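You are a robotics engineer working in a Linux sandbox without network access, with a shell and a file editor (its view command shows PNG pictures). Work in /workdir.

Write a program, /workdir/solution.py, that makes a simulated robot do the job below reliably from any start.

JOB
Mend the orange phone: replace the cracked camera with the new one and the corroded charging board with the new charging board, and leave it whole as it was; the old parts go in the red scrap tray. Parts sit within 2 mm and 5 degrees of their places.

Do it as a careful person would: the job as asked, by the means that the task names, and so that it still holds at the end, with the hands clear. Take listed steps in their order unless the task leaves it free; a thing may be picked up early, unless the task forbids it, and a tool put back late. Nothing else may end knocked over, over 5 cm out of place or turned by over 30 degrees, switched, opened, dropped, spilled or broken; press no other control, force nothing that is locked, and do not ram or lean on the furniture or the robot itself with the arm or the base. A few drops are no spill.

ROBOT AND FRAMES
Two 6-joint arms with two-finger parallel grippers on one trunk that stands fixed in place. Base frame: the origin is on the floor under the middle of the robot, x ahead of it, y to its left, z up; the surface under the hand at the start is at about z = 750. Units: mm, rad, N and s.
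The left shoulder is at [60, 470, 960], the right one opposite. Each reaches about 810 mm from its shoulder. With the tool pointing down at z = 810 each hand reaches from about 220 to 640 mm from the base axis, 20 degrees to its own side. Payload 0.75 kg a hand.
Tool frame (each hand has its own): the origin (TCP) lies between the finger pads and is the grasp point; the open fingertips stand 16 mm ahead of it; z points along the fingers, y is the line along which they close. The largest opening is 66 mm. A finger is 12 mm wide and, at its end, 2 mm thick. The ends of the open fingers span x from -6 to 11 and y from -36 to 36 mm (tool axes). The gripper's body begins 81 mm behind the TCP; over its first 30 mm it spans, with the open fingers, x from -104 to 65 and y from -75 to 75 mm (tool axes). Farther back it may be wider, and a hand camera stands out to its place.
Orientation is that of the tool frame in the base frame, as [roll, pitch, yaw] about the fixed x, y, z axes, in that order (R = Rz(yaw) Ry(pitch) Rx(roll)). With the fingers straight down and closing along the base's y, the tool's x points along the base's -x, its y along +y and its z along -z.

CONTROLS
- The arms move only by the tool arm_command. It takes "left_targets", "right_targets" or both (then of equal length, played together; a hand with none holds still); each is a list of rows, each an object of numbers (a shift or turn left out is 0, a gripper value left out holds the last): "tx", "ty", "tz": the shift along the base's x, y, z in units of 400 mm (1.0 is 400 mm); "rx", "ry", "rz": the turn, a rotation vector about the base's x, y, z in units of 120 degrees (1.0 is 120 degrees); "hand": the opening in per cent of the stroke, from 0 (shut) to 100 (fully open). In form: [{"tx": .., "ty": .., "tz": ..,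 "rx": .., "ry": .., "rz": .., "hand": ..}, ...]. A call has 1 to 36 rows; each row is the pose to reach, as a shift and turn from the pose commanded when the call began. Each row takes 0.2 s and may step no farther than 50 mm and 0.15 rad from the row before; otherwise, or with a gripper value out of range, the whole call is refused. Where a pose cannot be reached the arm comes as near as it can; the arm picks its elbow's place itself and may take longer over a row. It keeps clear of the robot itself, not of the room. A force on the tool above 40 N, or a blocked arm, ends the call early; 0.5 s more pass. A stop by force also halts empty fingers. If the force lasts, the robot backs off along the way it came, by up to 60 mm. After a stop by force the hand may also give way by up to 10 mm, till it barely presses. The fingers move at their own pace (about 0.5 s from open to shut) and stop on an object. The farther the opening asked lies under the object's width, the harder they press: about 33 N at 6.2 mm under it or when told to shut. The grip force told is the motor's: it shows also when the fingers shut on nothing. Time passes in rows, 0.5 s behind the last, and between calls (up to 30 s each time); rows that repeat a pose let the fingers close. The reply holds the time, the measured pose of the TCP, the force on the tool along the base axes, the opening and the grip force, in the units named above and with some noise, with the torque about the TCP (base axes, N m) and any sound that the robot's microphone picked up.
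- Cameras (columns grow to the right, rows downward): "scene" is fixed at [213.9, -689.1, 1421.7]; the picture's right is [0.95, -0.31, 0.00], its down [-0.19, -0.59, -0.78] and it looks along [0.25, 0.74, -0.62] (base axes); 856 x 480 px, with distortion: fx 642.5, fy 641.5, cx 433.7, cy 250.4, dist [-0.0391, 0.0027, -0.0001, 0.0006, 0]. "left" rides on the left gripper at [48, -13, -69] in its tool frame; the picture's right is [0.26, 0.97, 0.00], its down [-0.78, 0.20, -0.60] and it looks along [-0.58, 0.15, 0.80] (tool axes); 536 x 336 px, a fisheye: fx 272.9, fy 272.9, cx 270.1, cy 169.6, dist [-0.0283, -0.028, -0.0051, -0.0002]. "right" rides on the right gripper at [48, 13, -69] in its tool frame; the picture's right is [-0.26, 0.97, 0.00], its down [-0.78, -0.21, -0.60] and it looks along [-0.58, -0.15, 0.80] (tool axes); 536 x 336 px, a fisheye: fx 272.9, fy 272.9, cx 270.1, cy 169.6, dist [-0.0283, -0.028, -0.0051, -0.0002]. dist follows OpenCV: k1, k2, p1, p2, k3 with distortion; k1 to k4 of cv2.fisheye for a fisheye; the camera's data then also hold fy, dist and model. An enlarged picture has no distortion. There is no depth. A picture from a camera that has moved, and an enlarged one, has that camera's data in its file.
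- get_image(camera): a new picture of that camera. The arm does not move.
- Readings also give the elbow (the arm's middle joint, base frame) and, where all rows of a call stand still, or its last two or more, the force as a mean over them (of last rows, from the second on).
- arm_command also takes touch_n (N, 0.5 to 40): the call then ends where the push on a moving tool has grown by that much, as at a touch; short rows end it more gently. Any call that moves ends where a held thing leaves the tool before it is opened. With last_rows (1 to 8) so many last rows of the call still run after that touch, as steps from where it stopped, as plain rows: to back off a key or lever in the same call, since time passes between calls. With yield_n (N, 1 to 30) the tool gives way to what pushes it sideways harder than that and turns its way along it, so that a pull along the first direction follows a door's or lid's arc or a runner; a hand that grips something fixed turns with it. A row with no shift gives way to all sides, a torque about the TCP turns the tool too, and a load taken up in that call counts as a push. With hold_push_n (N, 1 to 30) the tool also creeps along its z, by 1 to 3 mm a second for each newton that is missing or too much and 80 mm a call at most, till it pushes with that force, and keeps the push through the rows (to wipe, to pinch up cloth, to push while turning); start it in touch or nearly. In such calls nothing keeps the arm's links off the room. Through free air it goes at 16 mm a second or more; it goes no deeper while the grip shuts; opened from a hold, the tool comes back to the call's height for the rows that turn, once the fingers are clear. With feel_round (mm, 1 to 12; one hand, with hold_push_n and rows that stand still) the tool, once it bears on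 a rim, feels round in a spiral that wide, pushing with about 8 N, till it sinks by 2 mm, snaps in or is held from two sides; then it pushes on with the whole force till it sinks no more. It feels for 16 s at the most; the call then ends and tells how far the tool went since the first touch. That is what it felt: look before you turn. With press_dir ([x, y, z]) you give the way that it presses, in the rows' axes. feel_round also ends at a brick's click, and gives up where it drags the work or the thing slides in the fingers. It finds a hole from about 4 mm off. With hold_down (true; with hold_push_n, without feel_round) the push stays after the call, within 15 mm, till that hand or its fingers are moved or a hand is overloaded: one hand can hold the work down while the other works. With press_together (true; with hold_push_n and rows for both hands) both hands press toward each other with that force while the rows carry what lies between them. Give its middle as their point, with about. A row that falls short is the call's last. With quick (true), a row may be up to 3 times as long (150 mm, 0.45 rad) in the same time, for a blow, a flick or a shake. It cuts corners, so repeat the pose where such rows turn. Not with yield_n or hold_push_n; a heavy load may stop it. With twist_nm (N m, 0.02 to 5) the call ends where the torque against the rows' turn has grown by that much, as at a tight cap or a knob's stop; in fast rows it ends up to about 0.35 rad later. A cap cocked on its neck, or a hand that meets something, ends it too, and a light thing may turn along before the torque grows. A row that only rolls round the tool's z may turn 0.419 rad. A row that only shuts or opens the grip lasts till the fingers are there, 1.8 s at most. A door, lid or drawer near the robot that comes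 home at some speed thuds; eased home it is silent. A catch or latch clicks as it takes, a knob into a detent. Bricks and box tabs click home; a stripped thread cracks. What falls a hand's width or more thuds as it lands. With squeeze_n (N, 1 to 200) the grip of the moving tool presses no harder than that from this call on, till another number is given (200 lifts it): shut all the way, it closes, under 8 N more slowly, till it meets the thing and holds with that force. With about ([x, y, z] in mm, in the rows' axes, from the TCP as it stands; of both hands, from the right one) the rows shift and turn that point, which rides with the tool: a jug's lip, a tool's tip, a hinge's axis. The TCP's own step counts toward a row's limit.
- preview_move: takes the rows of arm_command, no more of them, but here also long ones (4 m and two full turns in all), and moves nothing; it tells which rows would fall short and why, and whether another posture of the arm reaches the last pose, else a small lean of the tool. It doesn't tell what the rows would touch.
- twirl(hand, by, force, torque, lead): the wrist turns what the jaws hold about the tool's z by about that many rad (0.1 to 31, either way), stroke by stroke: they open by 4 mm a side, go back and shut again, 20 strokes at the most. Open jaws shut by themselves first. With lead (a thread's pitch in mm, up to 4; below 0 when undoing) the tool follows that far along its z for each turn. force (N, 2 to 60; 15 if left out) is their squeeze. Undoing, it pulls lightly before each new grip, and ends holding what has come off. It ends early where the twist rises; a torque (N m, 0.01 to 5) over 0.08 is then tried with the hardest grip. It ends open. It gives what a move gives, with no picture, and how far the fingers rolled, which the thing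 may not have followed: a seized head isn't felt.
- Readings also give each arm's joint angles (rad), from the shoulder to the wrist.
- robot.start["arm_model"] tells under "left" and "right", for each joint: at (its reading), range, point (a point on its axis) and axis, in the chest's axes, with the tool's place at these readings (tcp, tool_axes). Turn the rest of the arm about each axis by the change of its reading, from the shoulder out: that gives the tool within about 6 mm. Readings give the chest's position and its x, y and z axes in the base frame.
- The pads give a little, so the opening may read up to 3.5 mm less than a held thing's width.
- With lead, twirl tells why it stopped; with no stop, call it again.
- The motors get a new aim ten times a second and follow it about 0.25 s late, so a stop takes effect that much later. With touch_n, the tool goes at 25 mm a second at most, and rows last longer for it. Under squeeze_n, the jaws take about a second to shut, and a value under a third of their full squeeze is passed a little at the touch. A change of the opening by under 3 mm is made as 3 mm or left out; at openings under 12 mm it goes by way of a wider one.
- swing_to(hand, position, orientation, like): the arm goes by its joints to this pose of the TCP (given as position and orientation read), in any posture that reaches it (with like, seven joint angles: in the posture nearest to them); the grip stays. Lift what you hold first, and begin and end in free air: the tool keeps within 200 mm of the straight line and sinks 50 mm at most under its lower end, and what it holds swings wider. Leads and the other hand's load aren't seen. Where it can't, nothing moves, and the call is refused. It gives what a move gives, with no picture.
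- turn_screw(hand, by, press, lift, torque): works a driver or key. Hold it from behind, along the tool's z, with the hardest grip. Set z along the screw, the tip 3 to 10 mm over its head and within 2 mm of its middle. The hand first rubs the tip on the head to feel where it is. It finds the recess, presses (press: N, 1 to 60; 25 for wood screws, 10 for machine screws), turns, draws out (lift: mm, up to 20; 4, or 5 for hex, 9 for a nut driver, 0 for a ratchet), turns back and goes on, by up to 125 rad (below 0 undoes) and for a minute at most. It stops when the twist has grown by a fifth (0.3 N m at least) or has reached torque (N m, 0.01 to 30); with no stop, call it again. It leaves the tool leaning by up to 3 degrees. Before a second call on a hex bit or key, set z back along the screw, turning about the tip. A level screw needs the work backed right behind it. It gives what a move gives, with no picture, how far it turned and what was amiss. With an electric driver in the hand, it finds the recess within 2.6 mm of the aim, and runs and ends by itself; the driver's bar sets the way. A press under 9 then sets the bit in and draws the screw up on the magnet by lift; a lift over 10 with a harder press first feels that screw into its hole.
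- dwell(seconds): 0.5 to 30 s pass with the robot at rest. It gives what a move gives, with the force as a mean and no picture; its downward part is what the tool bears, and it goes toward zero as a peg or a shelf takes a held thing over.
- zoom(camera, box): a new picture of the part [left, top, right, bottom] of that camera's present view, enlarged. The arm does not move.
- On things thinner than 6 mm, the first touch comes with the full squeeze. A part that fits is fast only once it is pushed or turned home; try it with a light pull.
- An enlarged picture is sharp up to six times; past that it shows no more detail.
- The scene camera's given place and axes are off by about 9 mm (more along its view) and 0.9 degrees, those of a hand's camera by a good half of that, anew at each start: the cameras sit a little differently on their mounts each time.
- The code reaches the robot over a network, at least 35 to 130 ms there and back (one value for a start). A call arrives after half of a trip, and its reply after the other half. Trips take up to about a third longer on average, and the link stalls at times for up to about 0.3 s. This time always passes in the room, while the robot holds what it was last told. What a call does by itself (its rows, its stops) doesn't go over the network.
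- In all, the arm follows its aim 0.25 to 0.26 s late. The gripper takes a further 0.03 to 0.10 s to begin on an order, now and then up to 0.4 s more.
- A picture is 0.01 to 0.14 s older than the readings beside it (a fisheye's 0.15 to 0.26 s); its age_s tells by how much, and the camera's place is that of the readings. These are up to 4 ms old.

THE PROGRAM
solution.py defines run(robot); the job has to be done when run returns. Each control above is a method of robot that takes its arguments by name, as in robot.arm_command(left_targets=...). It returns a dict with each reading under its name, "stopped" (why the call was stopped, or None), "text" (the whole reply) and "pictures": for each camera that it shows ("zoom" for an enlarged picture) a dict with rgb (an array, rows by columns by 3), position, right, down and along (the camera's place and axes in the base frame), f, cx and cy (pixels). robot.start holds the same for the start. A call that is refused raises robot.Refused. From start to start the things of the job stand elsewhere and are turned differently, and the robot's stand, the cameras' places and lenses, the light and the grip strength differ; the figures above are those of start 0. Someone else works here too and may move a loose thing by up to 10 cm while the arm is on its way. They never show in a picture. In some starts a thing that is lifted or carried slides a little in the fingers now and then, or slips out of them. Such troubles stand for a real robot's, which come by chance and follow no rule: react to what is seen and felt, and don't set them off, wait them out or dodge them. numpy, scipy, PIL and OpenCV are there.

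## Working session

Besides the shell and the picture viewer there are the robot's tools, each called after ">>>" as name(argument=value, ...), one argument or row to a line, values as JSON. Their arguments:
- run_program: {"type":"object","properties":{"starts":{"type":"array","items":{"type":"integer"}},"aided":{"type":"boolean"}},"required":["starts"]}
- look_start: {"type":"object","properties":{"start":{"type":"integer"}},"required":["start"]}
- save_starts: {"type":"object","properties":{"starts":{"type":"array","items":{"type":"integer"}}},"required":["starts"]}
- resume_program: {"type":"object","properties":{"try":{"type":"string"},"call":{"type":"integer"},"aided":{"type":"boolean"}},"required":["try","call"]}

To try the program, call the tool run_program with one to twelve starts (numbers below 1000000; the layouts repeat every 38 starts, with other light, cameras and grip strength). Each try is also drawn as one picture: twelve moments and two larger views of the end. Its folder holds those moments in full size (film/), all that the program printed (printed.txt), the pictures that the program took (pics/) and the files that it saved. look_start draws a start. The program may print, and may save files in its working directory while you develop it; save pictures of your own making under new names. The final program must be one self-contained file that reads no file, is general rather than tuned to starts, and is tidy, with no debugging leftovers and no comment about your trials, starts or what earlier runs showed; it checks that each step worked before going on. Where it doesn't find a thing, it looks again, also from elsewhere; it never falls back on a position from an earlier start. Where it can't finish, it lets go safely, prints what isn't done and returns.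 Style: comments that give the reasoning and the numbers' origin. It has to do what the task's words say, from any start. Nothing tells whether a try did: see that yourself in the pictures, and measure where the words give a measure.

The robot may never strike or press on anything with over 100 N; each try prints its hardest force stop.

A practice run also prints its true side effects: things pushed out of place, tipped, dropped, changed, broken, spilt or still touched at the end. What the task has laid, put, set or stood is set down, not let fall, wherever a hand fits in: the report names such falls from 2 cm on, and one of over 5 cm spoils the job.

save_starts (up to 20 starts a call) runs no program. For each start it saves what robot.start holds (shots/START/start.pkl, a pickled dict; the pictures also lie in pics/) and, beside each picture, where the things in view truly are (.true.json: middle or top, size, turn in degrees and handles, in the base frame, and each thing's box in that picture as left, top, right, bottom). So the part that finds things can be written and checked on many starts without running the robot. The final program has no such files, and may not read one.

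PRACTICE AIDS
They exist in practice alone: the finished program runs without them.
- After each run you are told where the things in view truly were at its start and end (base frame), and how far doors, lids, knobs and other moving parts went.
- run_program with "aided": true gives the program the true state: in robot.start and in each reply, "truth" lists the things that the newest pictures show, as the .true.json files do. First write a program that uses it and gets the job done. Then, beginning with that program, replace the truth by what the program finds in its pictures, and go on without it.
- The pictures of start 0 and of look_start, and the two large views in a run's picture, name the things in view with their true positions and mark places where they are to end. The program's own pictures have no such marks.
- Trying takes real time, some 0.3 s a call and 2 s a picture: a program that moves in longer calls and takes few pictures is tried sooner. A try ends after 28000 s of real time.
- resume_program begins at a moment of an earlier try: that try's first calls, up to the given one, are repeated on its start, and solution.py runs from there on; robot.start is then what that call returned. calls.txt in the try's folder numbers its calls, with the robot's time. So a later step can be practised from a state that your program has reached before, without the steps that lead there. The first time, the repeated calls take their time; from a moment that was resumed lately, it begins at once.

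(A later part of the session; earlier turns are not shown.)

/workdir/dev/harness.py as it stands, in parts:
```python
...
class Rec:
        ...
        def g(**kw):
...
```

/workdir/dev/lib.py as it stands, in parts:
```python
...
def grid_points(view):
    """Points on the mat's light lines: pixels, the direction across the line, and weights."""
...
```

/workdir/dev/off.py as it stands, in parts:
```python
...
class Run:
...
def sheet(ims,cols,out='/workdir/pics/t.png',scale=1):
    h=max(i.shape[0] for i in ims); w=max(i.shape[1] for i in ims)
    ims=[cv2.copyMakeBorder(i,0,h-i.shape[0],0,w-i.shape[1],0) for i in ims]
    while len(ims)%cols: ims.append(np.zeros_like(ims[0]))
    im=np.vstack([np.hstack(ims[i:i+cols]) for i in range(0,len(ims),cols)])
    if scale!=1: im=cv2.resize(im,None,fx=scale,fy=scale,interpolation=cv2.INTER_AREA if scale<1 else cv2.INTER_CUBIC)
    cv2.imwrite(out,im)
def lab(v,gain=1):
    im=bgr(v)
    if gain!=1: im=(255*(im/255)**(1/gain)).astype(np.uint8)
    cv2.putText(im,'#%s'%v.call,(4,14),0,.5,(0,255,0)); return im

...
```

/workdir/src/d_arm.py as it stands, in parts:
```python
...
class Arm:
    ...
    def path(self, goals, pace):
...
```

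>>> run_program(
  starts=[0,1,2,3,5,6,7,8,9,10,13,14],
  aided=true,
)

```text
start 0: the program ran to its end; ended at 842 s after 568 calls; force stops 0; side effects: none; picture: runs/019_start0/film.png
truly, at the start (base frame, mm): phone chassis middle [450.0, -94.0, 782.0], turned -90.0 degrees; new camera middle [401.0, 51.0, 764.0], turned -90.0 degrees; new charging board middle [339.0, 51.0, 763.0], turned -90.0 degrees; phone back middle [450.0, -94.0, 786.0], turned -90.0 degrees; red scrap tray top [520.0, 51.0, 754.0], turned -90.0 degrees; scrap tray middle [520.0, 51.0, 760.0], turned -90.0 degrees; cleaning caddy middle [450.0, 247.0, 761.0], turned -90.0 degrees; battery cell middle [325.0, -355.0, 763.0], turned -90.0 degrees; battery cell middle [325.0, -389.0, 763.0], turned -90.0 degrees; battery cell middle [325.0, -423.0, 763.0], turned -90.0 degrees; leaflet middle [707.0, -112.0, 883.0], turned -86.0 degrees; contact plate middle [440.0, -400.0, 762.0], turned -90.0 degrees; battery cell middle [325.0, -457.0, 763.0], turned -90.0 degrees
truly, at the end (base frame, mm): phone chassis middle [450.0, -94.0, 782.0], turned -90.0 degrees; new camera middle [501.0, -77.0, 786.0], turned -91.0 degrees; new charging board middle [428.0, -94.0, 785.0], turned -90.0 degrees; mainboard cover middle [496.0, -94.0, 786.0], turned -90.0 degrees; phone back middle [450.0, -94.0, 786.0], turned -90.0 degrees; cracked camera middle [492.0, 33.0, 757.0], turned -45.0 degrees; corroded charging board middle [507.0, 65.0, 756.0], turned -90.0 degrees; red scrap tray top [520.0, 51.0, 754.0], turned -90.0 degrees; battery cell middle [325.0, -355.0, 763.0], turned -90.0 degrees; battery cell middle [325.0, -389.0, 763.0], turned -90.0 degrees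; battery cell middle [325.0, -423.0, 763.0], turned -90.0 degrees; battery cell middle [325.0, -457.0, 763.0], turned -90.0 degrees; contact plate middle [440.0, -400.0, 762.0], turned -90.0 degrees; cleaning caddy middle [450.0, 247.0, 761.0], turned -90.0 degrees; battery cell middle [325.0, -491.0, 763.0], turned -90.0 degrees; battery cell middle [325.0, -525.0, 763.0], turned -90.0 degrees
Trying again: the cracked camera has come to rest on something
Trying again: the scrap tray is not where it was
The phone is mended.

start 1: the program ran to its end; ended at 703 s after 469 calls; force stops 0; side effects: none; picture: runs/019_start1/film.png
truly, at the start (base frame, mm): phone chassis middle [500.0, -144.0, 782.0], turned -90.0 degrees; new camera middle [451.0, 1.0, 764.0], turned -90.0 degrees; new charging board middle [389.0, 1.0, 763.0], turned -90.0 degrees; phone back middle [500.0, -144.0, 786.0], turned -90.0 degrees; red scrap tray top [565.0, -16.0, 754.0], turned 78.0 degrees; cleaning caddy middle [500.0, 197.0, 761.0], turned -90.0 degrees; scrap tray middle [565.0, -16.0, 760.0], turned 78.0 degrees; battery cell middle [375.0, -405.0, 763.0], turned -90.0 degrees; battery cell middle [375.0, -439.0, 763.0], turned -90.0 degrees; battery cell middle [375.0, -473.0, 763.0], turned -90.0 degrees
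truly, at the end (base frame, mm): phone chassis middle [500.0, -144.0, 782.0], turned -90.0 degrees; new camera middle [551.0, -127.0, 786.0], turned -90.0 degrees; new charging board middle [478.0, -144.0, 785.0], turned -90.0 degrees; mainboard cover middle [546.0, -144.0, 786.0], turned -90.0 degrees; phone back middle [500.0, -144.0, 786.0], turned -90.0 degrees; cracked camera middle [531.0, -30.0, 757.0], turned -45.0 degrees; corroded charging board middle [582.0, -14.0, 756.0], turned -60.0 degrees; red scrap tray top [565.0, -16.0, 754.0], turned 78.0 degrees; battery cell middle [375.0, -405.0, 763.0], turned -90.0 degrees; battery cell middle [375.0, -439.0, 763.0], turned -90.0 degrees; battery cell middle [375.0, -473.0, 763.0], turned -90.0 degrees; battery cell middle [375.0, -507.0, 763.0], turned -90.0 degrees; contact plate middle [490.0, -450.0, 762.0], turned -90.0 degrees; cleaning caddy middle [500.0, 197.0, 761.0], turned -90.0 degrees; battery cell middle [375.0, -541.0, 763.0], turned -90.0 degrees; polishing cloth middle [487.0, 489.0, 769.0], its own corners [[447.0, 489.0, 751.0], [506.0, 413.0, 751.0], [430.0, 514.0, 776.0], [505.0, 609.0, 751.0]], 23% lying open
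Trying again: the corroded charging board has come to rest on something
The phone is mended.

start 2: the program ran to its end; ended at 841 s after 549 calls; force stops 0; side effects: none; picture: runs/019_start2/film.png
truly, at the start (base frame, mm): phone chassis middle [450.0, -94.0, 782.0], turned -90.0 degrees; new camera middle [401.0, 51.0, 764.0], turned -90.0 degrees; new charging board middle [339.0, 51.0, 763.0], turned -90.0 degrees; phone back middle [450.0, -94.0, 786.0], turned -90.0 degrees; cracked camera middle [501.0, -77.0, 786.0], turned -90.0 degrees; red scrap tray top [520.0, 51.0, 754.0], turned -90.0 degrees; battery cell middle [325.0, -355.0, 763.0], turned -90.0 degrees; battery cell middle [325.0, -389.0, 763.0], turned -90.0 degrees; scrap tray middle [520.0, 51.0, 760.0], turned -90.0 degrees; cleaning caddy middle [450.0, 247.0, 761.0], turned -90.0 degrees; battery cell middle [325.0, -423.0, 763.0], turned -90.0 degrees; contact plate middle [440.0, -400.0, 762.0], turned -90.0 degrees; battery cell middle [325.0, -457.0, 763.0], turned -90.0 degrees; battery cell middle [325.0, -491.0, 763.0], turned -90.0 degrees; cell spacer middle [545.0, -400.0, 760.0], turned -90.0 degrees; battery cell middle [325.0, -525.0, 763.0], turned -90.0 degrees
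truly, at the end (base frame, mm): phone chassis middle [450.0, -94.0, 782.0], turned -90.0 degrees; new camera middle [501.0, -77.0, 786.0], turned -90.0 degrees; new charging board middle [428.0, -94.0, 785.0], turned -90.0 degrees; mainboard cover middle [496.0, -94.0, 786.0], turned -90.0 degrees; phone back middle [450.0, -94.0, 786.0], turned -90.0 degrees; cracked camera middle [494.0, 38.0, 757.0], turned -44.0 degrees; corroded charging board middle [535.0, 46.0, 756.0], turned -135.0 degrees; red scrap tray top [520.0, 51.0, 754.0], turned -90.0 degrees; battery cell middle [325.0, -355.0, 763.0], turned -90.0 degrees; battery cell middle [325.0, -389.0, 763.0], turned -90.0 degrees; battery cell middle [325.0, -423.0, 763.0], turned -90.0 degrees; battery cell middle [325.0, -457.0, 763.0], turned -90.0 degrees; contact plate middle [440.0, -400.0, 762.0], turned -90.0 degrees; cleaning caddy middle [450.0, 247.0, 761.0], turned -90.0 degrees; battery cell middle [325.0, -491.0, 763.0], turned -90.0 degrees; battery cell middle [325.0, -525.0, 763.0], turned -90.0 degrees
Trying again: the cracked camera has come to rest on something
Looking from elsewhere: the mat's grid is not to be seen
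The phone is mended.

start 3: the program ran to its end; ended at 1359 s after 878 calls; force stops 0; side effects: none; picture: runs/019_start3/film.png
truly, at the start (base frame, mm): phone chassis middle [500.0, -94.0, 782.0], turned -90.0 degrees; new camera middle [451.0, 51.0, 764.0], turned -90.0 degrees; new charging board middle [389.0, 51.0, 763.0], turned -90.0 degrees; phone back middle [500.0, -94.0, 786.0], turned -90.0 degrees; red scrap tray top [590.0, 43.0, 754.0], turned -172.0 degrees; cleaning caddy middle [500.0, 247.0, 761.0], turned -90.0 degrees; scrap tray middle [590.0, 43.0, 760.0], turned -172.0 degrees; battery cell middle [375.0, -355.0, 763.0], turned -90.0 degrees; battery cell middle [375.0, -389.0, 763.0], turned -90.0 degrees; battery cell middle [375.0, -423.0, 763.0], turned -90.0 degrees; contact plate middle [490.0, -400.0, 762.0], turned -90.0 degrees; battery cell middle [375.0, -457.0, 763.0], turned -90.0 degrees; battery cell middle [375.0, -491.0, 763.0], turned -90.0 degrees
truly, at the end (base frame, mm): phone chassis middle [500.0, -94.0, 782.0], turned -90.0 degrees; new camera middle [551.0, -77.0, 786.0], turned -91.0 degrees; new charging board middle [478.0, -94.0, 785.0], turned -90.0 degrees; mainboard cover middle [546.0, -94.0, 786.0], turned -90.0 degrees; phone back middle [500.0, -94.0, 786.0], turned -89.0 degrees; cracked camera middle [566.0, 68.0, 757.0], turned -30.0 degrees; corroded charging board middle [601.0, 27.0, 756.0], turned -135.0 degrees; red scrap tray top [590.0, 43.0, 754.0], turned -173.0 degrees; battery cell middle [375.0, -355.0, 763.0], turned -90.0 degrees; battery cell middle [375.0, -389.0, 763.0], turned -90.0 degrees; battery cell middle [375.0, -423.0, 763.0], turned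 -90.0 degrees; battery cell middle [375.0, -457.0, 763.0], turned -90.0 degrees; battery cell middle [375.0, -491.0, 763.0], turned -90.0 degrees; contact plate middle [490.0, -400.0, 762.0], turned -90.0 degrees; cleaning caddy middle [500.0, 247.0, 761.0], turned -90.0 degrees; battery cell middle [375.0, -525.0, 763.0], turned -90.0 degrees
Looking from elsewhere: the mat's grid is not to be seen
Looking from elsewhere: the mat's grid is not to be seen
Trying again: the fingers have missed the cracked camera
Trying again: the fingers have missed the cracked camera
Trying again: the new camera has come to rest on something
Trying again: the new camera has come to rest on something
Trying again: the new camera does not click in
Trying again: stopped in row 17 (right hand): the held thing left the tool; the commanded pose is now the measured one
The phone is mended.

start 5: the program ran to its end; ended at 899 s after 585 calls; force stops 0; side effects: none; picture: runs/019_start5/film.png
truly, at the start (base frame, mm): phone chassis middle [450.0, -194.0, 782.0], turned -90.0 degrees; new camera middle [401.0, -49.0, 764.0], turned -90.0 degrees; new charging board middle [339.0, -47.0, 763.0], turned -88.0 degrees; phone back middle [450.0, -194.0, 786.0], turned -90.0 degrees; red scrap tray top [549.0, -87.0, 754.0], turned -125.0 degrees; cleaning caddy middle [450.0, 147.0, 761.0], turned -90.0 degrees; scrap tray middle [549.0, -87.0, 760.0], turned -125.0 degrees; battery cell middle [325.0, -455.0, 763.0], turned -90.0 degrees; battery cell middle [325.0, -489.0, 763.0], turned -90.0 degrees; contact plate middle [440.0, -500.0, 762.0], turned -90.0 degrees; battery cell middle [325.0, -523.0, 763.0], turned -90.0 degrees; battery cell middle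 [325.0, -557.0, 763.0], turned -90.0 degrees; cell spacer middle [545.0, -500.0, 760.0], turned -90.0 degrees; battery cell middle [325.0, -591.0, 763.0], turned -90.0 degrees; battery cell middle [325.0, -625.0, 763.0], turned -90.0 degrees; power bank foot middle [465.0, -665.0, 762.0], turned -90.0 degrees
truly, at the end (base frame, mm): phone chassis middle [450.0, -194.0, 782.0], turned -90.0 degrees; new camera middle [501.0, -177.0, 786.0], turned -90.0 degrees; new charging board middle [428.0, -194.0, 785.0], turned -90.0 degrees; mainboard cover middle [496.0, -194.0, 786.0], turned -90.0 degrees; phone back middle [450.0, -194.0, 786.0], turned -90.0 degrees; cracked camera middle [520.0, -96.0, 757.0], turned -61.0 degrees; corroded charging board middle [565.0, -95.0, 756.0], turned -30.0 degrees; red scrap tray top [549.0, -87.0, 754.0], turned -125.0 degrees; battery cell middle [325.0, -455.0, 763.0], turned -90.0 degrees; battery cell middle [325.0, -489.0, 763.0], turned -90.0 degrees; polishing cloth middle [437.0, 439.0, 769.0], its own corners [[398.0, 439.0, 751.0], [456.0, 363.0, 751.0], [380.0, 464.0, 776.0], [455.0, 559.0, 751.0]], 23% lying open; battery cell middle [325.0, -523.0, 763.0], turned -90.0 degrees; cleaning caddy middle [450.0, 147.0, 761.0], turned -90.0 degrees; contact plate middle [440.0, -500.0, 762.0], turned -90.0 degrees; battery cell middle [325.0, -557.0, 763.0], turned -90.0 degrees; battery cell middle [325.0, -591.0, 763.0], turned -90.0 degrees
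Looking from elsewhere: the mat's grid is not to be seen
Trying again: stopped in row 4 (right hand): the held thing left the tool; the commanded pose is now the measured one
The phone is mended.

start 6: the program ran to its end; ended at 746 s after 505 calls; force stops 0; side effects: none; picture: runs/019_start6/film.png
truly, at the start (base frame, mm): phone chassis middle [450.0, -194.0, 782.0], turned -90.0 degrees; new camera middle [401.0, -49.0, 764.0], turned -90.0 degrees; new charging board middle [339.0, -49.0, 763.0], turned -90.0 degrees; phone back middle [450.0, -194.0, 786.0], turned -90.0 degrees; red scrap tray top [549.0, -90.0, 754.0], turned -129.0 degrees; battery cell middle [325.0, -455.0, 763.0], turned -90.0 degrees; battery cell middle [325.0, -489.0, 763.0], turned -90.0 degrees; battery cell middle [325.0, -523.0, 763.0], turned -90.0 degrees; cleaning caddy middle [450.0, 147.0, 761.0], turned -90.0 degrees; contact plate middle [440.0, -500.0, 762.0], turned -90.0 degrees; battery cell middle [325.0, -557.0, 763.0], turned -90.0 degrees; scrap tray middle [549.0, -90.0, 760.0], turned -129.0 degrees; battery cell middle [325.0, -591.0, 763.0], turned -90.0 degrees; cell spacer middle [545.0, -500.0, 760.0], turned -90.0 degrees; battery cell middle [325.0, -625.0, 763.0], turned -90.0 degrees
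truly, at the end (base frame, mm): phone chassis middle [450.0, -194.0, 782.0], turned -90.0 degrees; new camera middle [501.0, -177.0, 786.0], turned -90.0 degrees; new charging board middle [428.0, -194.0, 785.0], turned -90.0 degrees; mainboard cover middle [496.0, -194.0, 786.0], turned -90.0 degrees; phone back middle [450.0, -194.0, 786.0], turned -90.0 degrees; corroded charging board middle [574.0, -110.0, 756.0], turned -45.0 degrees; red scrap tray top [549.0, -90.0, 754.0], turned -129.0 degrees; battery cell middle [325.0, -455.0, 763.0], turned -90.0 degrees; battery cell middle [325.0, -489.0, 763.0], turned -90.0 degrees; polishing cloth middle [437.0, 439.0, 769.0], its own corners [[398.0, 439.0, 751.0], [456.0, 363.0, 751.0], [380.0, 464.0, 776.0], [455.0, 559.0, 751.0]], 23% lying open; battery cell middle [325.0, -523.0, 763.0], turned -90.0 degrees; cleaning caddy middle [450.0, 147.0, 761.0], turned -90.0 degrees; contact plate middle [440.0, -500.0, 762.0], turned -90.0 degrees; battery cell middle [325.0, -557.0, 763.0], turned -90.0 degrees; battery cell middle [325.0, -591.0, 763.0], turned -90.0 degrees; cell spacer middle [545.0, -500.0, 760.0], turned -90.0 degrees
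Trying again: the cracked camera has come to rest on something
Trying again: the phone back is not where it was
Trying again: stopped in row 20 (right hand): the held thing left the tool; the commanded pose is now the measured one
The phone is mended.

start 7: the program ran to its end; ended at 753 s after 483 calls; force stops 0; side effects: none; picture: runs/019_start7/film.png
truly, at the start (base frame, mm): phone chassis middle [450.0, -94.0, 782.0], turned -90.0 degrees; new camera middle [401.0, 51.0, 764.0], turned -90.0 degrees; new charging board middle [339.0, 51.0, 763.0], turned -90.0 degrees; phone back middle [450.0, -94.0, 786.0], turned -90.0 degrees; red scrap tray top [490.0, 45.0, 754.0], turned 161.0 degrees; battery cell middle [325.0, -355.0, 763.0], turned -90.0 degrees; scrap tray middle [490.0, 45.0, 760.0], turned 161.0 degrees; battery cell middle [325.0, -389.0, 763.0], turned -90.0 degrees; contact plate middle [440.0, -400.0, 762.0], turned -90.0 degrees; battery cell middle [325.0, -423.0, 763.0], turned -90.0 degrees; cleaning caddy middle [450.0, 247.0, 761.0], turned -90.0 degrees; battery cell middle [325.0, -457.0, 763.0], turned -90.0 degrees; cell spacer middle [545.0, -400.0, 760.0], turned -90.0 degrees; battery cell middle [325.0, -491.0, 763.0], turned -90.0 degrees; battery cell middle [325.0, -525.0, 763.0], turned -90.0 degrees
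truly, at the end (base frame, mm): phone chassis middle [450.0, -94.0, 782.0], turned -90.0 degrees; new camera middle [501.0, -77.0, 786.0], turned -90.0 degrees; new charging board middle [428.0, -94.0, 785.0], turned -90.0 degrees; mainboard cover middle [496.0, -94.0, 786.0], turned -90.0 degrees; phone back middle [450.0, -94.0, 786.0], turned -90.0 degrees; cracked camera middle [466.0, 12.0, 757.0], turned -30.0 degrees; corroded charging board middle [506.0, 52.0, 756.0], turned -45.0 degrees; red scrap tray top [490.0, 45.0, 754.0], turned 161.0 degrees; battery cell middle [325.0, -355.0, 763.0], turned -90.0 degrees; battery cell middle [325.0, -389.0, 763.0], turned -90.0 degrees; battery cell middle [325.0, -423.0, 763.0], turned -90.0 degrees; battery cell middle [325.0, -457.0, 763.0], turned -90.0 degrees; contact plate middle [440.0, -400.0, 762.0], turned -90.0 degrees; cleaning caddy middle [450.0, 247.0, 761.0], turned -90.0 degrees; battery cell middle [325.0, -491.0, 763.0], turned -90.0 degrees; battery cell middle [325.0, -525.0, 763.0], turned -90.0 degrees
Trying again: the cracked camera has come to rest on something
Trying again: the corroded charging board has come to rest on something
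The phone is mended.

start 8: the program ran to its end; ended at 832 s after 575 calls; force stops 0; side effects: none; picture: runs/019_start8/film.png
truly, at the start (base frame, mm): phone chassis middle [450.0, -94.0, 782.0], turned -90.0 degrees; new camera middle [401.0, 51.0, 764.0], turned -90.0 degrees; new charging board middle [339.0, 51.0, 763.0], turned -90.0 degrees; phone back middle [450.0, -94.0, 786.0], turned -90.0 degrees; red scrap tray top [520.0, 51.0, 754.0], turned -90.0 degrees; scrap tray middle [520.0, 51.0, 760.0], turned -90.0 degrees; cleaning caddy middle [450.0, 247.0, 761.0], turned -90.0 degrees; battery cell middle [325.0, -355.0, 763.0], turned -90.0 degrees; battery cell middle [325.0, -389.0, 763.0], turned -90.0 degrees; battery cell middle [325.0, -423.0, 763.0], turned -90.0 degrees; contact plate middle [440.0, -400.0, 762.0], turned -90.0 degrees; battery cell middle [325.0, -457.0, 763.0], turned -90.0 degrees; leaflet middle [740.0, -10.0, 883.0], turned -91.0 degrees; battery cell middle [325.0, -491.0, 763.0], turned -90.0 degrees; cell spacer middle [545.0, -400.0, 760.0], turned -90.0 degrees
truly, at the end (base frame, mm): phone chassis middle [450.0, -94.0, 782.0], turned -90.0 degrees; new camera middle [501.0, -77.0, 786.0], turned -90.0 degrees; new charging board middle [428.0, -94.0, 785.0], turned -90.0 degrees; mainboard cover middle [496.0, -94.0, 786.0], turned -90.0 degrees; phone back middle [450.0, -94.0, 786.0], turned -90.0 degrees; cracked camera middle [487.0, 32.0, 757.0], turned -45.0 degrees; corroded charging board middle [532.0, 65.0, 756.0], turned -90.0 degrees; red scrap tray top [520.0, 51.0, 754.0], turned -90.0 degrees; battery cell middle [325.0, -355.0, 763.0], turned -90.0 degrees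; battery cell middle [325.0, -389.0, 763.0], turned -90.0 degrees; battery cell middle [325.0, -423.0, 763.0], turned -90.0 degrees; battery cell middle [325.0, -457.0, 763.0], turned -90.0 degrees; contact plate middle [440.0, -400.0, 762.0], turned -90.0 degrees; cleaning caddy middle [450.0, 247.0, 761.0], turned -90.0 degrees; battery cell middle [325.0, -491.0, 763.0], turned -90.0 degrees; battery cell middle [325.0, -525.0, 763.0], turned -90.0 degrees
Looking from elsewhere: the mat's grid is not to be seen
Trying again: a place is out of the arm's reach
Trying again: stopped in row 7 (right hand): the held thing left the tool; the commanded pose is now the measured one
The phone is mended.

start 9: the program ran to its end; ended at 838 s after 567 calls; force stops 0; side effects: none; picture: runs/019_start9/film.png
truly, at the start (base frame, mm): phone chassis middle [450.0, -94.0, 782.0], turned -90.0 degrees; new camera middle [401.0, 51.0, 764.0], turned -90.0 degrees; new charging board middle [339.0, 51.0, 763.0], turned -90.0 degrees; phone back middle [450.0, -94.0, 786.0], turned -90.0 degrees; cracked camera middle [501.0, -77.0, 786.0], turned -90.0 degrees; red scrap tray top [520.0, 51.0, 754.0], turned -90.0 degrees; scrap tray middle [520.0, 51.0, 760.0], turned -90.0 degrees; cleaning caddy middle [450.0, 247.0, 761.0], turned -90.0 degrees; battery cell middle [325.0, -355.0, 763.0], turned -90.0 degrees; battery cell middle [325.0, -389.0, 763.0], turned -90.0 degrees; battery cell middle [325.0, -423.0, 763.0], turned -90.0 degrees; contact plate middle [440.0, -400.0, 762.0], turned -90.0 degrees; battery cell middle [325.0, -457.0, 763.0], turned -90.0 degrees
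truly, at the end (base frame, mm): phone chassis middle [450.0, -94.0, 782.0], turned -90.0 degrees; new camera middle [501.0, -77.0, 786.0], turned -90.0 degrees; new charging board middle [428.0, -94.0, 785.0], turned -90.0 degrees; mainboard cover middle [496.0, -94.0, 786.0], turned -90.0 degrees; phone back middle [450.0, -94.0, 786.0], turned -90.0 degrees; cracked camera middle [492.0, 32.0, 757.0], turned -46.0 degrees; corroded charging board middle [531.0, 44.0, 756.0], turned -135.0 degrees; red scrap tray top [520.0, 51.0, 754.0], turned -90.0 degrees; battery cell middle [325.0, -355.0, 763.0], turned -90.0 degrees; battery cell middle [325.0, -389.0, 763.0], turned -90.0 degrees; battery cell middle [325.0, -423.0, 763.0], turned -90.0 degrees; battery cell middle [325.0, -457.0, 763.0], turned -90.0 degrees; cleaning caddy middle [450.0, 247.0, 761.0], turned -90.0 degrees; contact plate middle [440.0, -400.0, 762.0], turned -90.0 degrees; battery cell middle [325.0, -491.0, 763.0], turned -90.0 degrees; battery cell middle [325.0, -525.0, 763.0], turned -90.0 degrees
Trying again: the cracked camera has come to rest on something
Looking from elsewhere: the mat's grid is not to be seen
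Looking from elsewhere: the mat's grid is not to be seen
Trying again: the corroded charging board has come to rest on something
The phone is mended.

start 10: the program ran to its end; ended at 922 s after 632 calls; force stops 0; side effects: none; picture: runs/019_start10/film.png
truly, at the start (base frame, mm): phone chassis middle [450.0, -94.0, 782.0], turned -90.0 degrees; new camera middle [401.0, 51.0, 764.0], turned -90.0 degrees; new charging board middle [339.0, 51.0, 763.0], turned -90.0 degrees; phone back middle [450.0, -94.0, 786.0], turned -90.0 degrees; cracked camera middle [501.0, -77.0, 786.0], turned -90.0 degrees; red scrap tray top [520.0, 51.0, 754.0], turned -90.0 degrees; cleaning caddy middle [450.0, 247.0, 761.0], turned -90.0 degrees; scrap tray middle [520.0, 51.0, 760.0], turned -90.0 degrees; battery cell middle [325.0, -355.0, 763.0], turned -90.0 degrees; battery cell middle [325.0, -389.0, 763.0], turned -90.0 degrees; battery cell middle [325.0, -423.0, 763.0], turned -90.0 degrees; contact plate middle [440.0, -400.0, 762.0], turned -90.0 degrees; battery cell middle [325.0, -457.0, 763.0], turned -90.0 degrees; battery cell middle [325.0, -491.0, 763.0], turned -90.0 degrees
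truly, at the end (base frame, mm): phone chassis middle [450.0, -94.0, 782.0], turned -90.0 degrees; new camera middle [501.0, -77.0, 786.0], turned -92.0 degrees; new charging board middle [428.0, -94.0, 785.0], turned -90.0 degrees; mainboard cover middle [496.0, -94.0, 786.0], turned -90.0 degrees; phone back middle [450.0, -94.0, 786.0], turned -90.0 degrees; cracked camera middle [490.0, 31.0, 757.0], turned -45.0 degrees; corroded charging board middle [531.0, 45.0, 756.0], turned -135.0 degrees; red scrap tray top [520.0, 51.0, 754.0], turned -90.0 degrees; battery cell middle [325.0, -355.0, 763.0], turned -90.0 degrees; battery cell middle [325.0, -389.0, 763.0], turned -90.0 degrees; battery cell middle [325.0, -423.0, 763.0], turned -90.0 degrees; battery cell middle [325.0, -457.0, 763.0], turned -90.0 degrees; contact plate middle [440.0, -400.0, 762.0], turned -90.0 degrees; cleaning caddy middle [450.0, 247.0, 761.0], turned -90.0 degrees; battery cell middle [325.0, -491.0, 763.0], turned -90.0 degrees; battery cell middle [325.0, -525.0, 763.0], turned -90.0 degrees
Looking from elsewhere: the mat's grid is not to be seen
Trying again: the scrap tray is not where it was
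The phone is mended.

start 13: the program ran to its end; ended at 488 s after 325 calls; force stops 0; side effects: none; picture: runs/019_start13/film.png
truly, at the start (base frame, mm): phone chassis middle [500.0, -144.0, 782.0], turned -90.0 degrees; new camera middle [451.0, 1.0, 764.0], turned -90.0 degrees; new charging board middle [389.0, 1.0, 763.0], turned -90.0 degrees; phone back middle [500.0, -144.0, 786.0], turned -90.0 degrees; cracked camera middle [551.0, -127.0, 786.0], turned -90.0 degrees; red scrap tray top [570.0, 1.0, 754.0], turned -90.0 degrees; battery cell middle [375.0, -405.0, 763.0], turned -90.0 degrees; battery cell middle [375.0, -439.0, 763.0], turned -90.0 degrees; battery cell middle [375.0, -473.0, 763.0], turned -90.0 degrees; contact plate middle [490.0, -450.0, 762.0], turned -90.0 degrees; battery cell middle [375.0, -507.0, 763.0], turned -90.0 degrees; battery cell middle [375.0, -541.0, 763.0], turned -90.0 degrees; cell spacer middle [595.0, -450.0, 760.0], turned -90.0 degrees; battery cell middle [375.0, -575.0, 763.0], turned -90.0 degrees; power bank foot middle [515.0, -615.0, 762.0], turned -90.0 degrees; cleaning caddy middle [500.0, 197.0, 761.0], turned -90.0 degrees
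truly, at the end (base frame, mm): phone chassis middle [500.0, -144.0, 782.0], turned -90.0 degrees; new camera middle [551.0, -127.0, 786.0], turned -91.0 degrees; new charging board middle [389.0, 1.0, 763.0], turned -90.0 degrees; mainboard cover middle [380.0, -114.0, 753.0], turned -90.0 degrees; speaker housing middle [395.0, -280.0, 753.0], turned -90.0 degrees; slim battery middle [364.0, -204.0, 752.0], turned -60.0 degrees; phone back middle [500.0, -249.0, 753.0], turned -90.0 degrees; cracked camera middle [542.0, -17.0, 757.0], turned -45.0 degrees; corroded charging board middle [366.0, -67.0, 752.0], turned -90.0 degrees; red scrap tray top [570.0, 1.0, 754.0], turned -90.0 degrees; battery cell middle [375.0, -405.0, 763.0], turned -90.0 degrees; battery cell middle [375.0, -439.0, 763.0], turned -90.0 degrees; battery cell middle [375.0, -473.0, 763.0], turned -90.0 degrees; battery cell middle [375.0, -507.0, 763.0], turned -90.0 degrees; cleaning caddy middle [500.0, 197.0, 761.0], turned -90.0 degrees; contact plate middle [490.0, -450.0, 762.0], turned -90.0 degrees
Trying again: the cracked camera has come to rest on something
Looking from elsewhere: the mat's grid is not to be seen
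Trying again: a place is out of the arm's reach
Stopped: there is no way to get hold of the corroded charging board and put it down on the way. Not done: corroded charging board in the scrap tray; new charging board in the phone; mainboard cover in the phone; speaker housing in the phone; battery in the phone; phone back in the phone

start 14: the program ran to its end; ended at 879 s after 577 calls; force stops 0; side effects: none; picture: runs/019_start14/film.png
truly, at the start (base frame, mm): phone chassis middle [450.0, -94.0, 782.0], turned -90.0 degrees; new camera middle [401.0, 51.0, 764.0], turned -90.0 degrees; new charging board middle [339.0, 51.0, 763.0], turned -90.0 degrees; phone back middle [450.0, -94.0, 786.0], turned -90.0 degrees; red scrap tray top [520.0, 51.0, 754.0], turned -90.0 degrees; battery cell middle [325.0, -355.0, 763.0], turned -90.0 degrees; battery cell middle [325.0, -389.0, 763.0], turned -90.0 degrees; contact plate middle [440.0, -400.0, 762.0], turned -90.0 degrees; battery cell middle [325.0, -423.0, 763.0], turned -90.0 degrees; battery cell middle [325.0, -457.0, 763.0], turned -90.0 degrees; cell spacer middle [545.0, -400.0, 760.0], turned -90.0 degrees; battery cell middle [325.0, -491.0, 763.0], turned -90.0 degrees; scrap tray middle [520.0, 51.0, 760.0], turned -90.0 degrees; leaflet middle [713.0, -88.0, 883.0], turned -90.0 degrees; cleaning caddy middle [450.0, 247.0, 761.0], turned -90.0 degrees; battery cell middle [325.0, -525.0, 763.0], turned -90.0 degrees
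truly, at the end (base frame, mm): phone chassis middle [450.0, -94.0, 782.0], turned -90.0 degrees; new camera middle [501.0, -77.0, 786.0], turned -90.0 degrees; new charging board middle [428.0, -94.0, 785.0], turned -91.0 degrees; mainboard cover middle [496.0, -94.0, 786.0], turned -90.0 degrees; phone back middle [450.0, -94.0, 786.0], turned -90.0 degrees; corroded charging board middle [531.0, 46.0, 756.0], turned -135.0 degrees; red scrap tray top [520.0, 51.0, 754.0], turned -90.0 degrees; battery cell middle [325.0, -355.0, 763.0], turned -90.0 degrees; battery cell middle [325.0, -389.0, 763.0], turned -90.0 degrees; battery cell middle [325.0, -423.0, 763.0], turned -90.0 degrees; battery cell middle [325.0, -457.0, 763.0], turned -90.0 degrees; contact plate middle [440.0, -400.0, 762.0], turned -90.0 degrees; cleaning caddy middle [450.0, 247.0, 761.0], turned -90.0 degrees; battery cell middle [325.0, -491.0, 763.0], turned -90.0 degrees; battery cell middle [325.0, -525.0, 763.0], turned -90.0 degrees; polishing cloth middle [437.0, 539.0, 769.0], its own corners [[398.0, 539.0, 751.0], [456.0, 463.0, 751.0], [380.0, 564.0, 776.0], [455.0, 659.0, 751.0]], 23% lying open
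Trying again: the cracked camera has come to rest on something
Looking from elsewhere: the mat's grid is not to be seen
Looking from elsewhere: the mat's grid is not to be seen
Looking from elsewhere: the mat's grid is not to be seen
Looking from elsewhere: the mat's grid is not to be seen
The phone is mended.
```

```bash
cd /workdir/runs; for s in 0 1 2 7 9; do echo "== $s"; grep -B7 "MISHAP.*come to rest" 019_start$s/out.txt | grep -E "load|laid|settle|see" | cut -c1-160 | sed 's/   */ /g' | head -4; done; echo; grep -h laid 019_start*/out.txt | awk '{printf "%.1f ",$3}'
```

```text
== 0
[174] load cracked camera [51.52 17.26 45.97] yaw 0.0 tilt 0.2 off [ 0.52 0.26 13.27] |true [52. 17. 46.] 0 1 0.68 [ 0.06 -0.04 0.08 0.02 0.31 0. ]
[177] load cracked camera [ 41.02 126.08 31.22] yaw 44.8 tilt 0.1 |true [ 41. 127. 32.] 45 1 0.77 [-0.12 0.01 0.01 -0.06 0.4 -0. ]
[177] see scrap tray [ 70.64 144.56 -0.04] yaw 89.9 tilt 0.0 |true [ 70. 145. 0.] 0 0 0.90
[181] settle 3 [-0.42 -0.64 0.65] [-0.43 -0.03 0.14]
== 1
[248] load corroded charging board [-19.77 0.97 48.33] yaw 0.1 tilt 0.8 off [ 2.08 0.97 15.53] |true [-20. 1. 48.] 0 1 0.74 [ 0.2 -0.09 -0.21 -0.18 -0.2
[251] load corroded charging board [ 80.54 129.14 30.95] yaw 29.8 tilt 0.7 |true [ 81. 130. 31.] 30 0 0.89 [-0.1 -0.06 -0.05 0.09 0.02 0.03]
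[251] see scrap tray [ 65.13 127.59 0.05] yaw 77.7 tilt 0.1 |true [ 65. 128. 0.] 168 0 0.97
[254] settle 2 [ 0.3 -0.16 0.54] [-0.26 -0.06 -0.02]
== 2
[174] load cracked camera [51.25 17.2 47.85] yaw -0.4 tilt 0.3 off [ 0.25 0.2 15.15] |true [51. 17. 48.] 0 1 0.63 [-0.32 -0.06 0.15 0.12 0.37 0. ]
[177] load cracked camera [ 40.46 125.57 31.61] yaw 45.3 tilt 0.6 |true [ 41. 126. 31.] 46 1 0.66 [-0.24 -0.01 0.06 -0. -0.05 -0. ]
[177] see scrap tray [ 70.94 147.76 -0.02] yaw 90.0 tilt 0.0 |true [ 70. 145. 0.] 0 0 0.75
[181] settle 3 [-0.84 -0.8 -0.55] [-0.2 0.29 -0.23]
== 7
[167] load cracked camera [50.44 16.01 44.66] yaw -0.4 tilt 0.2 off [-0.56 -0.99 11.96] |true [50. 16. 45.] 0 1 0.75 [ 0.14 0.04 -0.1 0.11 -0.25 -0.01]
[170] load cracked camera [ 14.93 104.74 29.64] yaw 60.0 tilt 0.2 |true [ 15. 105. 30.] 60 1 0.87 [ 0.06 0. 0.02 0.06 0.42 -0. ]
[170] see scrap tray [ 40.3 139.78 0. ] yaw 160.7 tilt 0.0 |true [ 40. 139. 0.] 251 0 1.00
[172] settle 1 [-0.9 -0.52 0.37] [ 0.06 -0.04 -0.02]
== 9
[201] load cracked camera [51.56 17.38 46.05] yaw 0.3 tilt 4.0 off [ 0.56 0.38 13.35] |true [51. 17. 47.] 0 0 0.49 [-0.03 0.01 0.01 0.02 0.01 -0. ]
[204] load cracked camera [ 39.46 123.86 29.69] yaw 44.7 tilt 0.4 |true [ 40. 124. 29.] 44 4 0.69 [-0.22 -0.01 0.1 -0.06 -0.15 0. ]
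[204] see scrap tray [ 70.63 144.71 -0.03] yaw 90.0 tilt 0.0 |true [ 70. 145. 0.] 0 0 0.88
[208] settle 3 [-1.49 0.17 -0.12] [-0.16 0.49 -0.06]

0.0 -0.4 0.1 -0.0 2.3 0.2 0.8 -0.8 -0.4 -0.7 -0.3 -0.3 0.1 2.2 -0.3 -0.5 -0.2 -0.0 0.3 -0.3 -0.2 -0.9 -1.0 -0.9 0.2 -0.1 2.3 0.2 -0.8 -0.6 -0.3 0.1 2.2 -0.3 -0.3 -0.3 -0.3 -0.0 -0.3 4.9 0.9 0.2 -0.4 -0.2 -0.7 0.3 1.1 0.5 2.4 2.4 -0.2 1.7 -0.7 -0.6 -0.2 -0.3 -0.4 1.3 0.0 -0.2 -0.4 -0.5 3.6 -0.6 -1.0 -0.2 -0.1 0.0 2.0 2.0 -1.4 -0.6 -0.7 -0.2 0.5 -0.2 -0.0 0.8 -1.3 -0.6 0.0 -0.2 2.6 -0.0 3.1 
```

```bash
cd /workdir/runs; grep -E "located" 019_start*/out.txt | awk '$NF<0.5' | cut -c1-150 | sed 's/   */ /g'; echo; tail -22 019_start13/out.txt | cut -c1-170 | sed 's/   */ /g'
```

```text
019_start0/out.txt:[278] located left [345.44 2.03 100. ] [8.1 3.3 4.85] [-3.96 -0.76 -1.84] 0.46
019_start10/out.txt:[323] located left [333.5 -12.99 100.95] [ -1.97 -12.66 6.47] [-4.42 -2.97 -1.85] 0.23
019_start13/out.txt:[317] located left [380.07 -11.73 87.04] [11.81 9.92 -8.83] [-3.96 -8.04 -1.32] 0.3
019_start13/out.txt:[320] located left [436.19 48.31 91.59] [19.43 36.21 -5.55] [-6.05 -1.06 -0.76] 0.45
019_start14/out.txt:[284] located left [333.52 -1.66 102.82] [-2.74 0.39 2.11] [ 4.51 -3.11 -2.86] 0.36
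019_start14/out.txt:[287] located left [397.48 18.63 90.2 ] [ 4.7 -11.68 -5.48] [-2.54 2.27 -1.52] 0.3
019_start14/out.txt:[290] located left [301.97 -52.79 101.88] [ 1.85 -10.89 6.3 ] [-2.49 -1.32 -3.03] 0.27
019_start14/out.txt:[293] located left [298. 52.89 96.07] [0. 0. 0.] [0. 0. 0.] 0
019_start2/out.txt:[277] located left [331.43 -15.91 101.64] [-1.44 8.63 5.51] [-9.14 -4.91 0.37] 0.34
019_start3/out.txt:[226] located left [383.11 -16.16 99.43] [ -0.39 -14.54 1.11] [-2.69 -0.8 0.61] 0.37
019_start3/out.txt:[229] located left [422.25 54.88 95.54] [-0.86 9.56 -0.32] [-3.48 0.05 2.83] 0.29
019_start5/out.txt:[80] located left [316.54 -52.61 88.19] [ 9.23 -13.97 -8.54] [-6.28 0.12 -4.43] 0.39
019_start5/out.txt:[83] located left [355.3 0.63 90.82] [ 6.42 4.37 -4.81] [-2.73 0.67 -1.82] 0.47
019_start8/out.txt:[263] located left [326.93 -5.16 98.62] [-8.3 -4.32 2.31] [-3.94 -3.49 0.88] 0.42
019_start9/out.txt:[312] located left [328.58 -11.5 95.1 ] [ -6.29 -10.92 -1.92] [-5.82 -1.76 4.59] 0.35
019_start9/out.txt:[315] located left [380.71 18.28 92.11] [ -6.71 -10.81 -3.61] [-6.84 -1.41 5.47] 0.3

[290] settle 0 [0.99 1.07 0.63] [ 0.25 -0.07 -0.13]
[291] TEXT ['heard: pop']
[291] gripped 18.8 [-0.29 1. 0.22]
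[293] located right [ 456.62 -137.6 49.7 ] [ 0.09 -0.1 -0.29] [ 0.08 -0.07 0.03] 0.84
[293] load corroded charging board [-22.05 -0.18 32.55] yaw 0.3 tilt 0.2 off [-0.2 -0.18 -0.25] |true [-22. 0. 33.] 0 0 0.86 [-0.02 -0.13 -0.14 -0.07 0.16 0.11]
[297] located right [ 456.09 -138.06 61.47] [-0.04 -0.1 -0.12] [-0. 0.07 -0.07] 0.86
[297] load corroded charging board [-22.76 -0.69 44.6 ] yaw 0.2 tilt 0.2 off [-0.91 -0.69 11.8 ] |true [-23. -1. 45.] 0 0 0.54 [-0.12 0.03 0.2 0.23 -0.37 -0.03]
[300] located right [344.33 -62.84 40.63] [0.08 0.13 0.46] [-0.03 -0.03 -0.02] 0.7
[300] load corroded charging board [-134.61 74.4 23.94] yaw -0.1 tilt 0.1 |true [-135. 75. 24.] 0 1 0.89 [-0.15 0.04 0.24 0.15 0.16 -0.06]
[301] settle 0 [-0.2 0.02 -0.27] [ 0.06 -0.14 0.05]
[302] laid 0.15725192858513282
[306] located right [345.72 -60.37 39.38] [ 0.1 -0.46 0.03] [ 0.03 0.04 -0.06] 0.72
[306] see corroded charging board [-133.68 76.53 -0.03] yaw -0.1 tilt 0.1 |true [-134. 77. 0.] 0 0 0.81
[306] PLAN in the scrap tray left grip [-48. 0.] 0 lean 24 corroded charging board [ 60.51 139.95 3.97] yaw -45.0 tilt 0.0 9.4
[316] mount [ 49.43 -10.38 -65.29] [-0.08 0.38 -0.09] 0.9694444444444444 [0.15 0.18 0.16] [0.09 0.13 0.07]
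[317] squares [0.28 0.28 0.33 0.34 0.31 0.51 0.23 0.2 0.27]
[317] located left [380.07 -11.73 87.04] [11.81 9.92 -8.83] [-3.96 -8.04 -1.32] 0.3
[320] squares [0.44 0.25 0.5 0.43 0.2 0.53 0.34 0.3 0.55]
[320] located left [436.19 48.31 91.59] [19.43 36.21 -5.55] [-6.05 -1.06 -0.76] 0.45
[320] MISHAP a place is out of the arm's reach
[323] STOPPED there is no way to get hold of the corroded charging board and put it down on the way
[325] real time 734
```

```bash
cd /workdir; grep -E "located left" runs/019_start{2,3,9,10,14}/out.txt | awk '$NF>0.5' | awk -F: '{if(c[$1]++<2)print}' | cut -c1-150 | sed 's/   */ /g'; cat > /tmp/t5.py <<'E'
import sys; sys.path.insert(0,'/workdir/dev')
from off import *
ims=[]
for s,ns in ((13,(317,320)),(14,(284,287,290,296)),(10,(323,)),(2,(277,))):
    R=Run('019_start%d'%s)
    for n in ns:
        v=R.views[n]; im=lab(v); g=grid_points(v)
        print(s,n,None if g is None else len(g[0]))
        if g is not None:
            for p in g[0].astype(int): im[p[1],p[0]]=(0,0,255)
        ims.append(im)
sheet(ims,4,scale=.9)
E
python3 /tmp/t5.py
```

```text
runs/019_start2/out.txt:[280] located left [396.98 -2.41 98.78] [ 5.47 -5.5 2.27] [-2.64 -1.54 0.16] 0.67
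runs/019_start2/out.txt:[284] located left [341.02 -39.14 44.03] [ 1.03 -3.04 1.59] [ 0.66 0.16 -0.09] 0.9
runs/019_start3/out.txt:[232] located left [340.53 -23.12 95.71] [ 4.53 2.1 -0.52] [1.83 1.25 2.2 ] 0.72
runs/019_start3/out.txt:[236] located left [445.98 2.29 45.67] [ 2.26 -0.64 1.67] [-0.6 1.18 -0.06] 0.82
runs/019_start9/out.txt:[318] located left [295.55 -37.24 96.56] [-0.59 5.03 0.52] [-1.95 1.03 4.42] 0.81
runs/019_start9/out.txt:[322] located left [338.71 -14.5 44.4 ] [ 0.51 -0.63 0.9 ] [-0.43 0.28 -0.13] 0.95
runs/019_start10/out.txt:[326] located left [395.88 34.8 96.46] [3.14 1.21 0.1 ] [-0.16 0.55 -2.24] 0.61
runs/019_start10/out.txt:[330] located left [340.47 -15.65 48.44] [ 1.6 -2.7 3.84] [ 2.1 -0.43 0.31] 0.95
runs/019_start14/out.txt:[296] located left [310.47 -46.03 98.29] [5.26 5.88 1.65] [ 1.65 0.38 -2.43] 0.76
runs/019_start14/out.txt:[300] located left [337.44 -16.03 43.56] [ 0.72 -0.17 0. ] [-0.25 0.31 -0. ] 0.91
13 317 855
13 320 1184
14 284 990
14 287 1097
14 290 1076
14 296 1046
10 323 1294
2 277 1447
```

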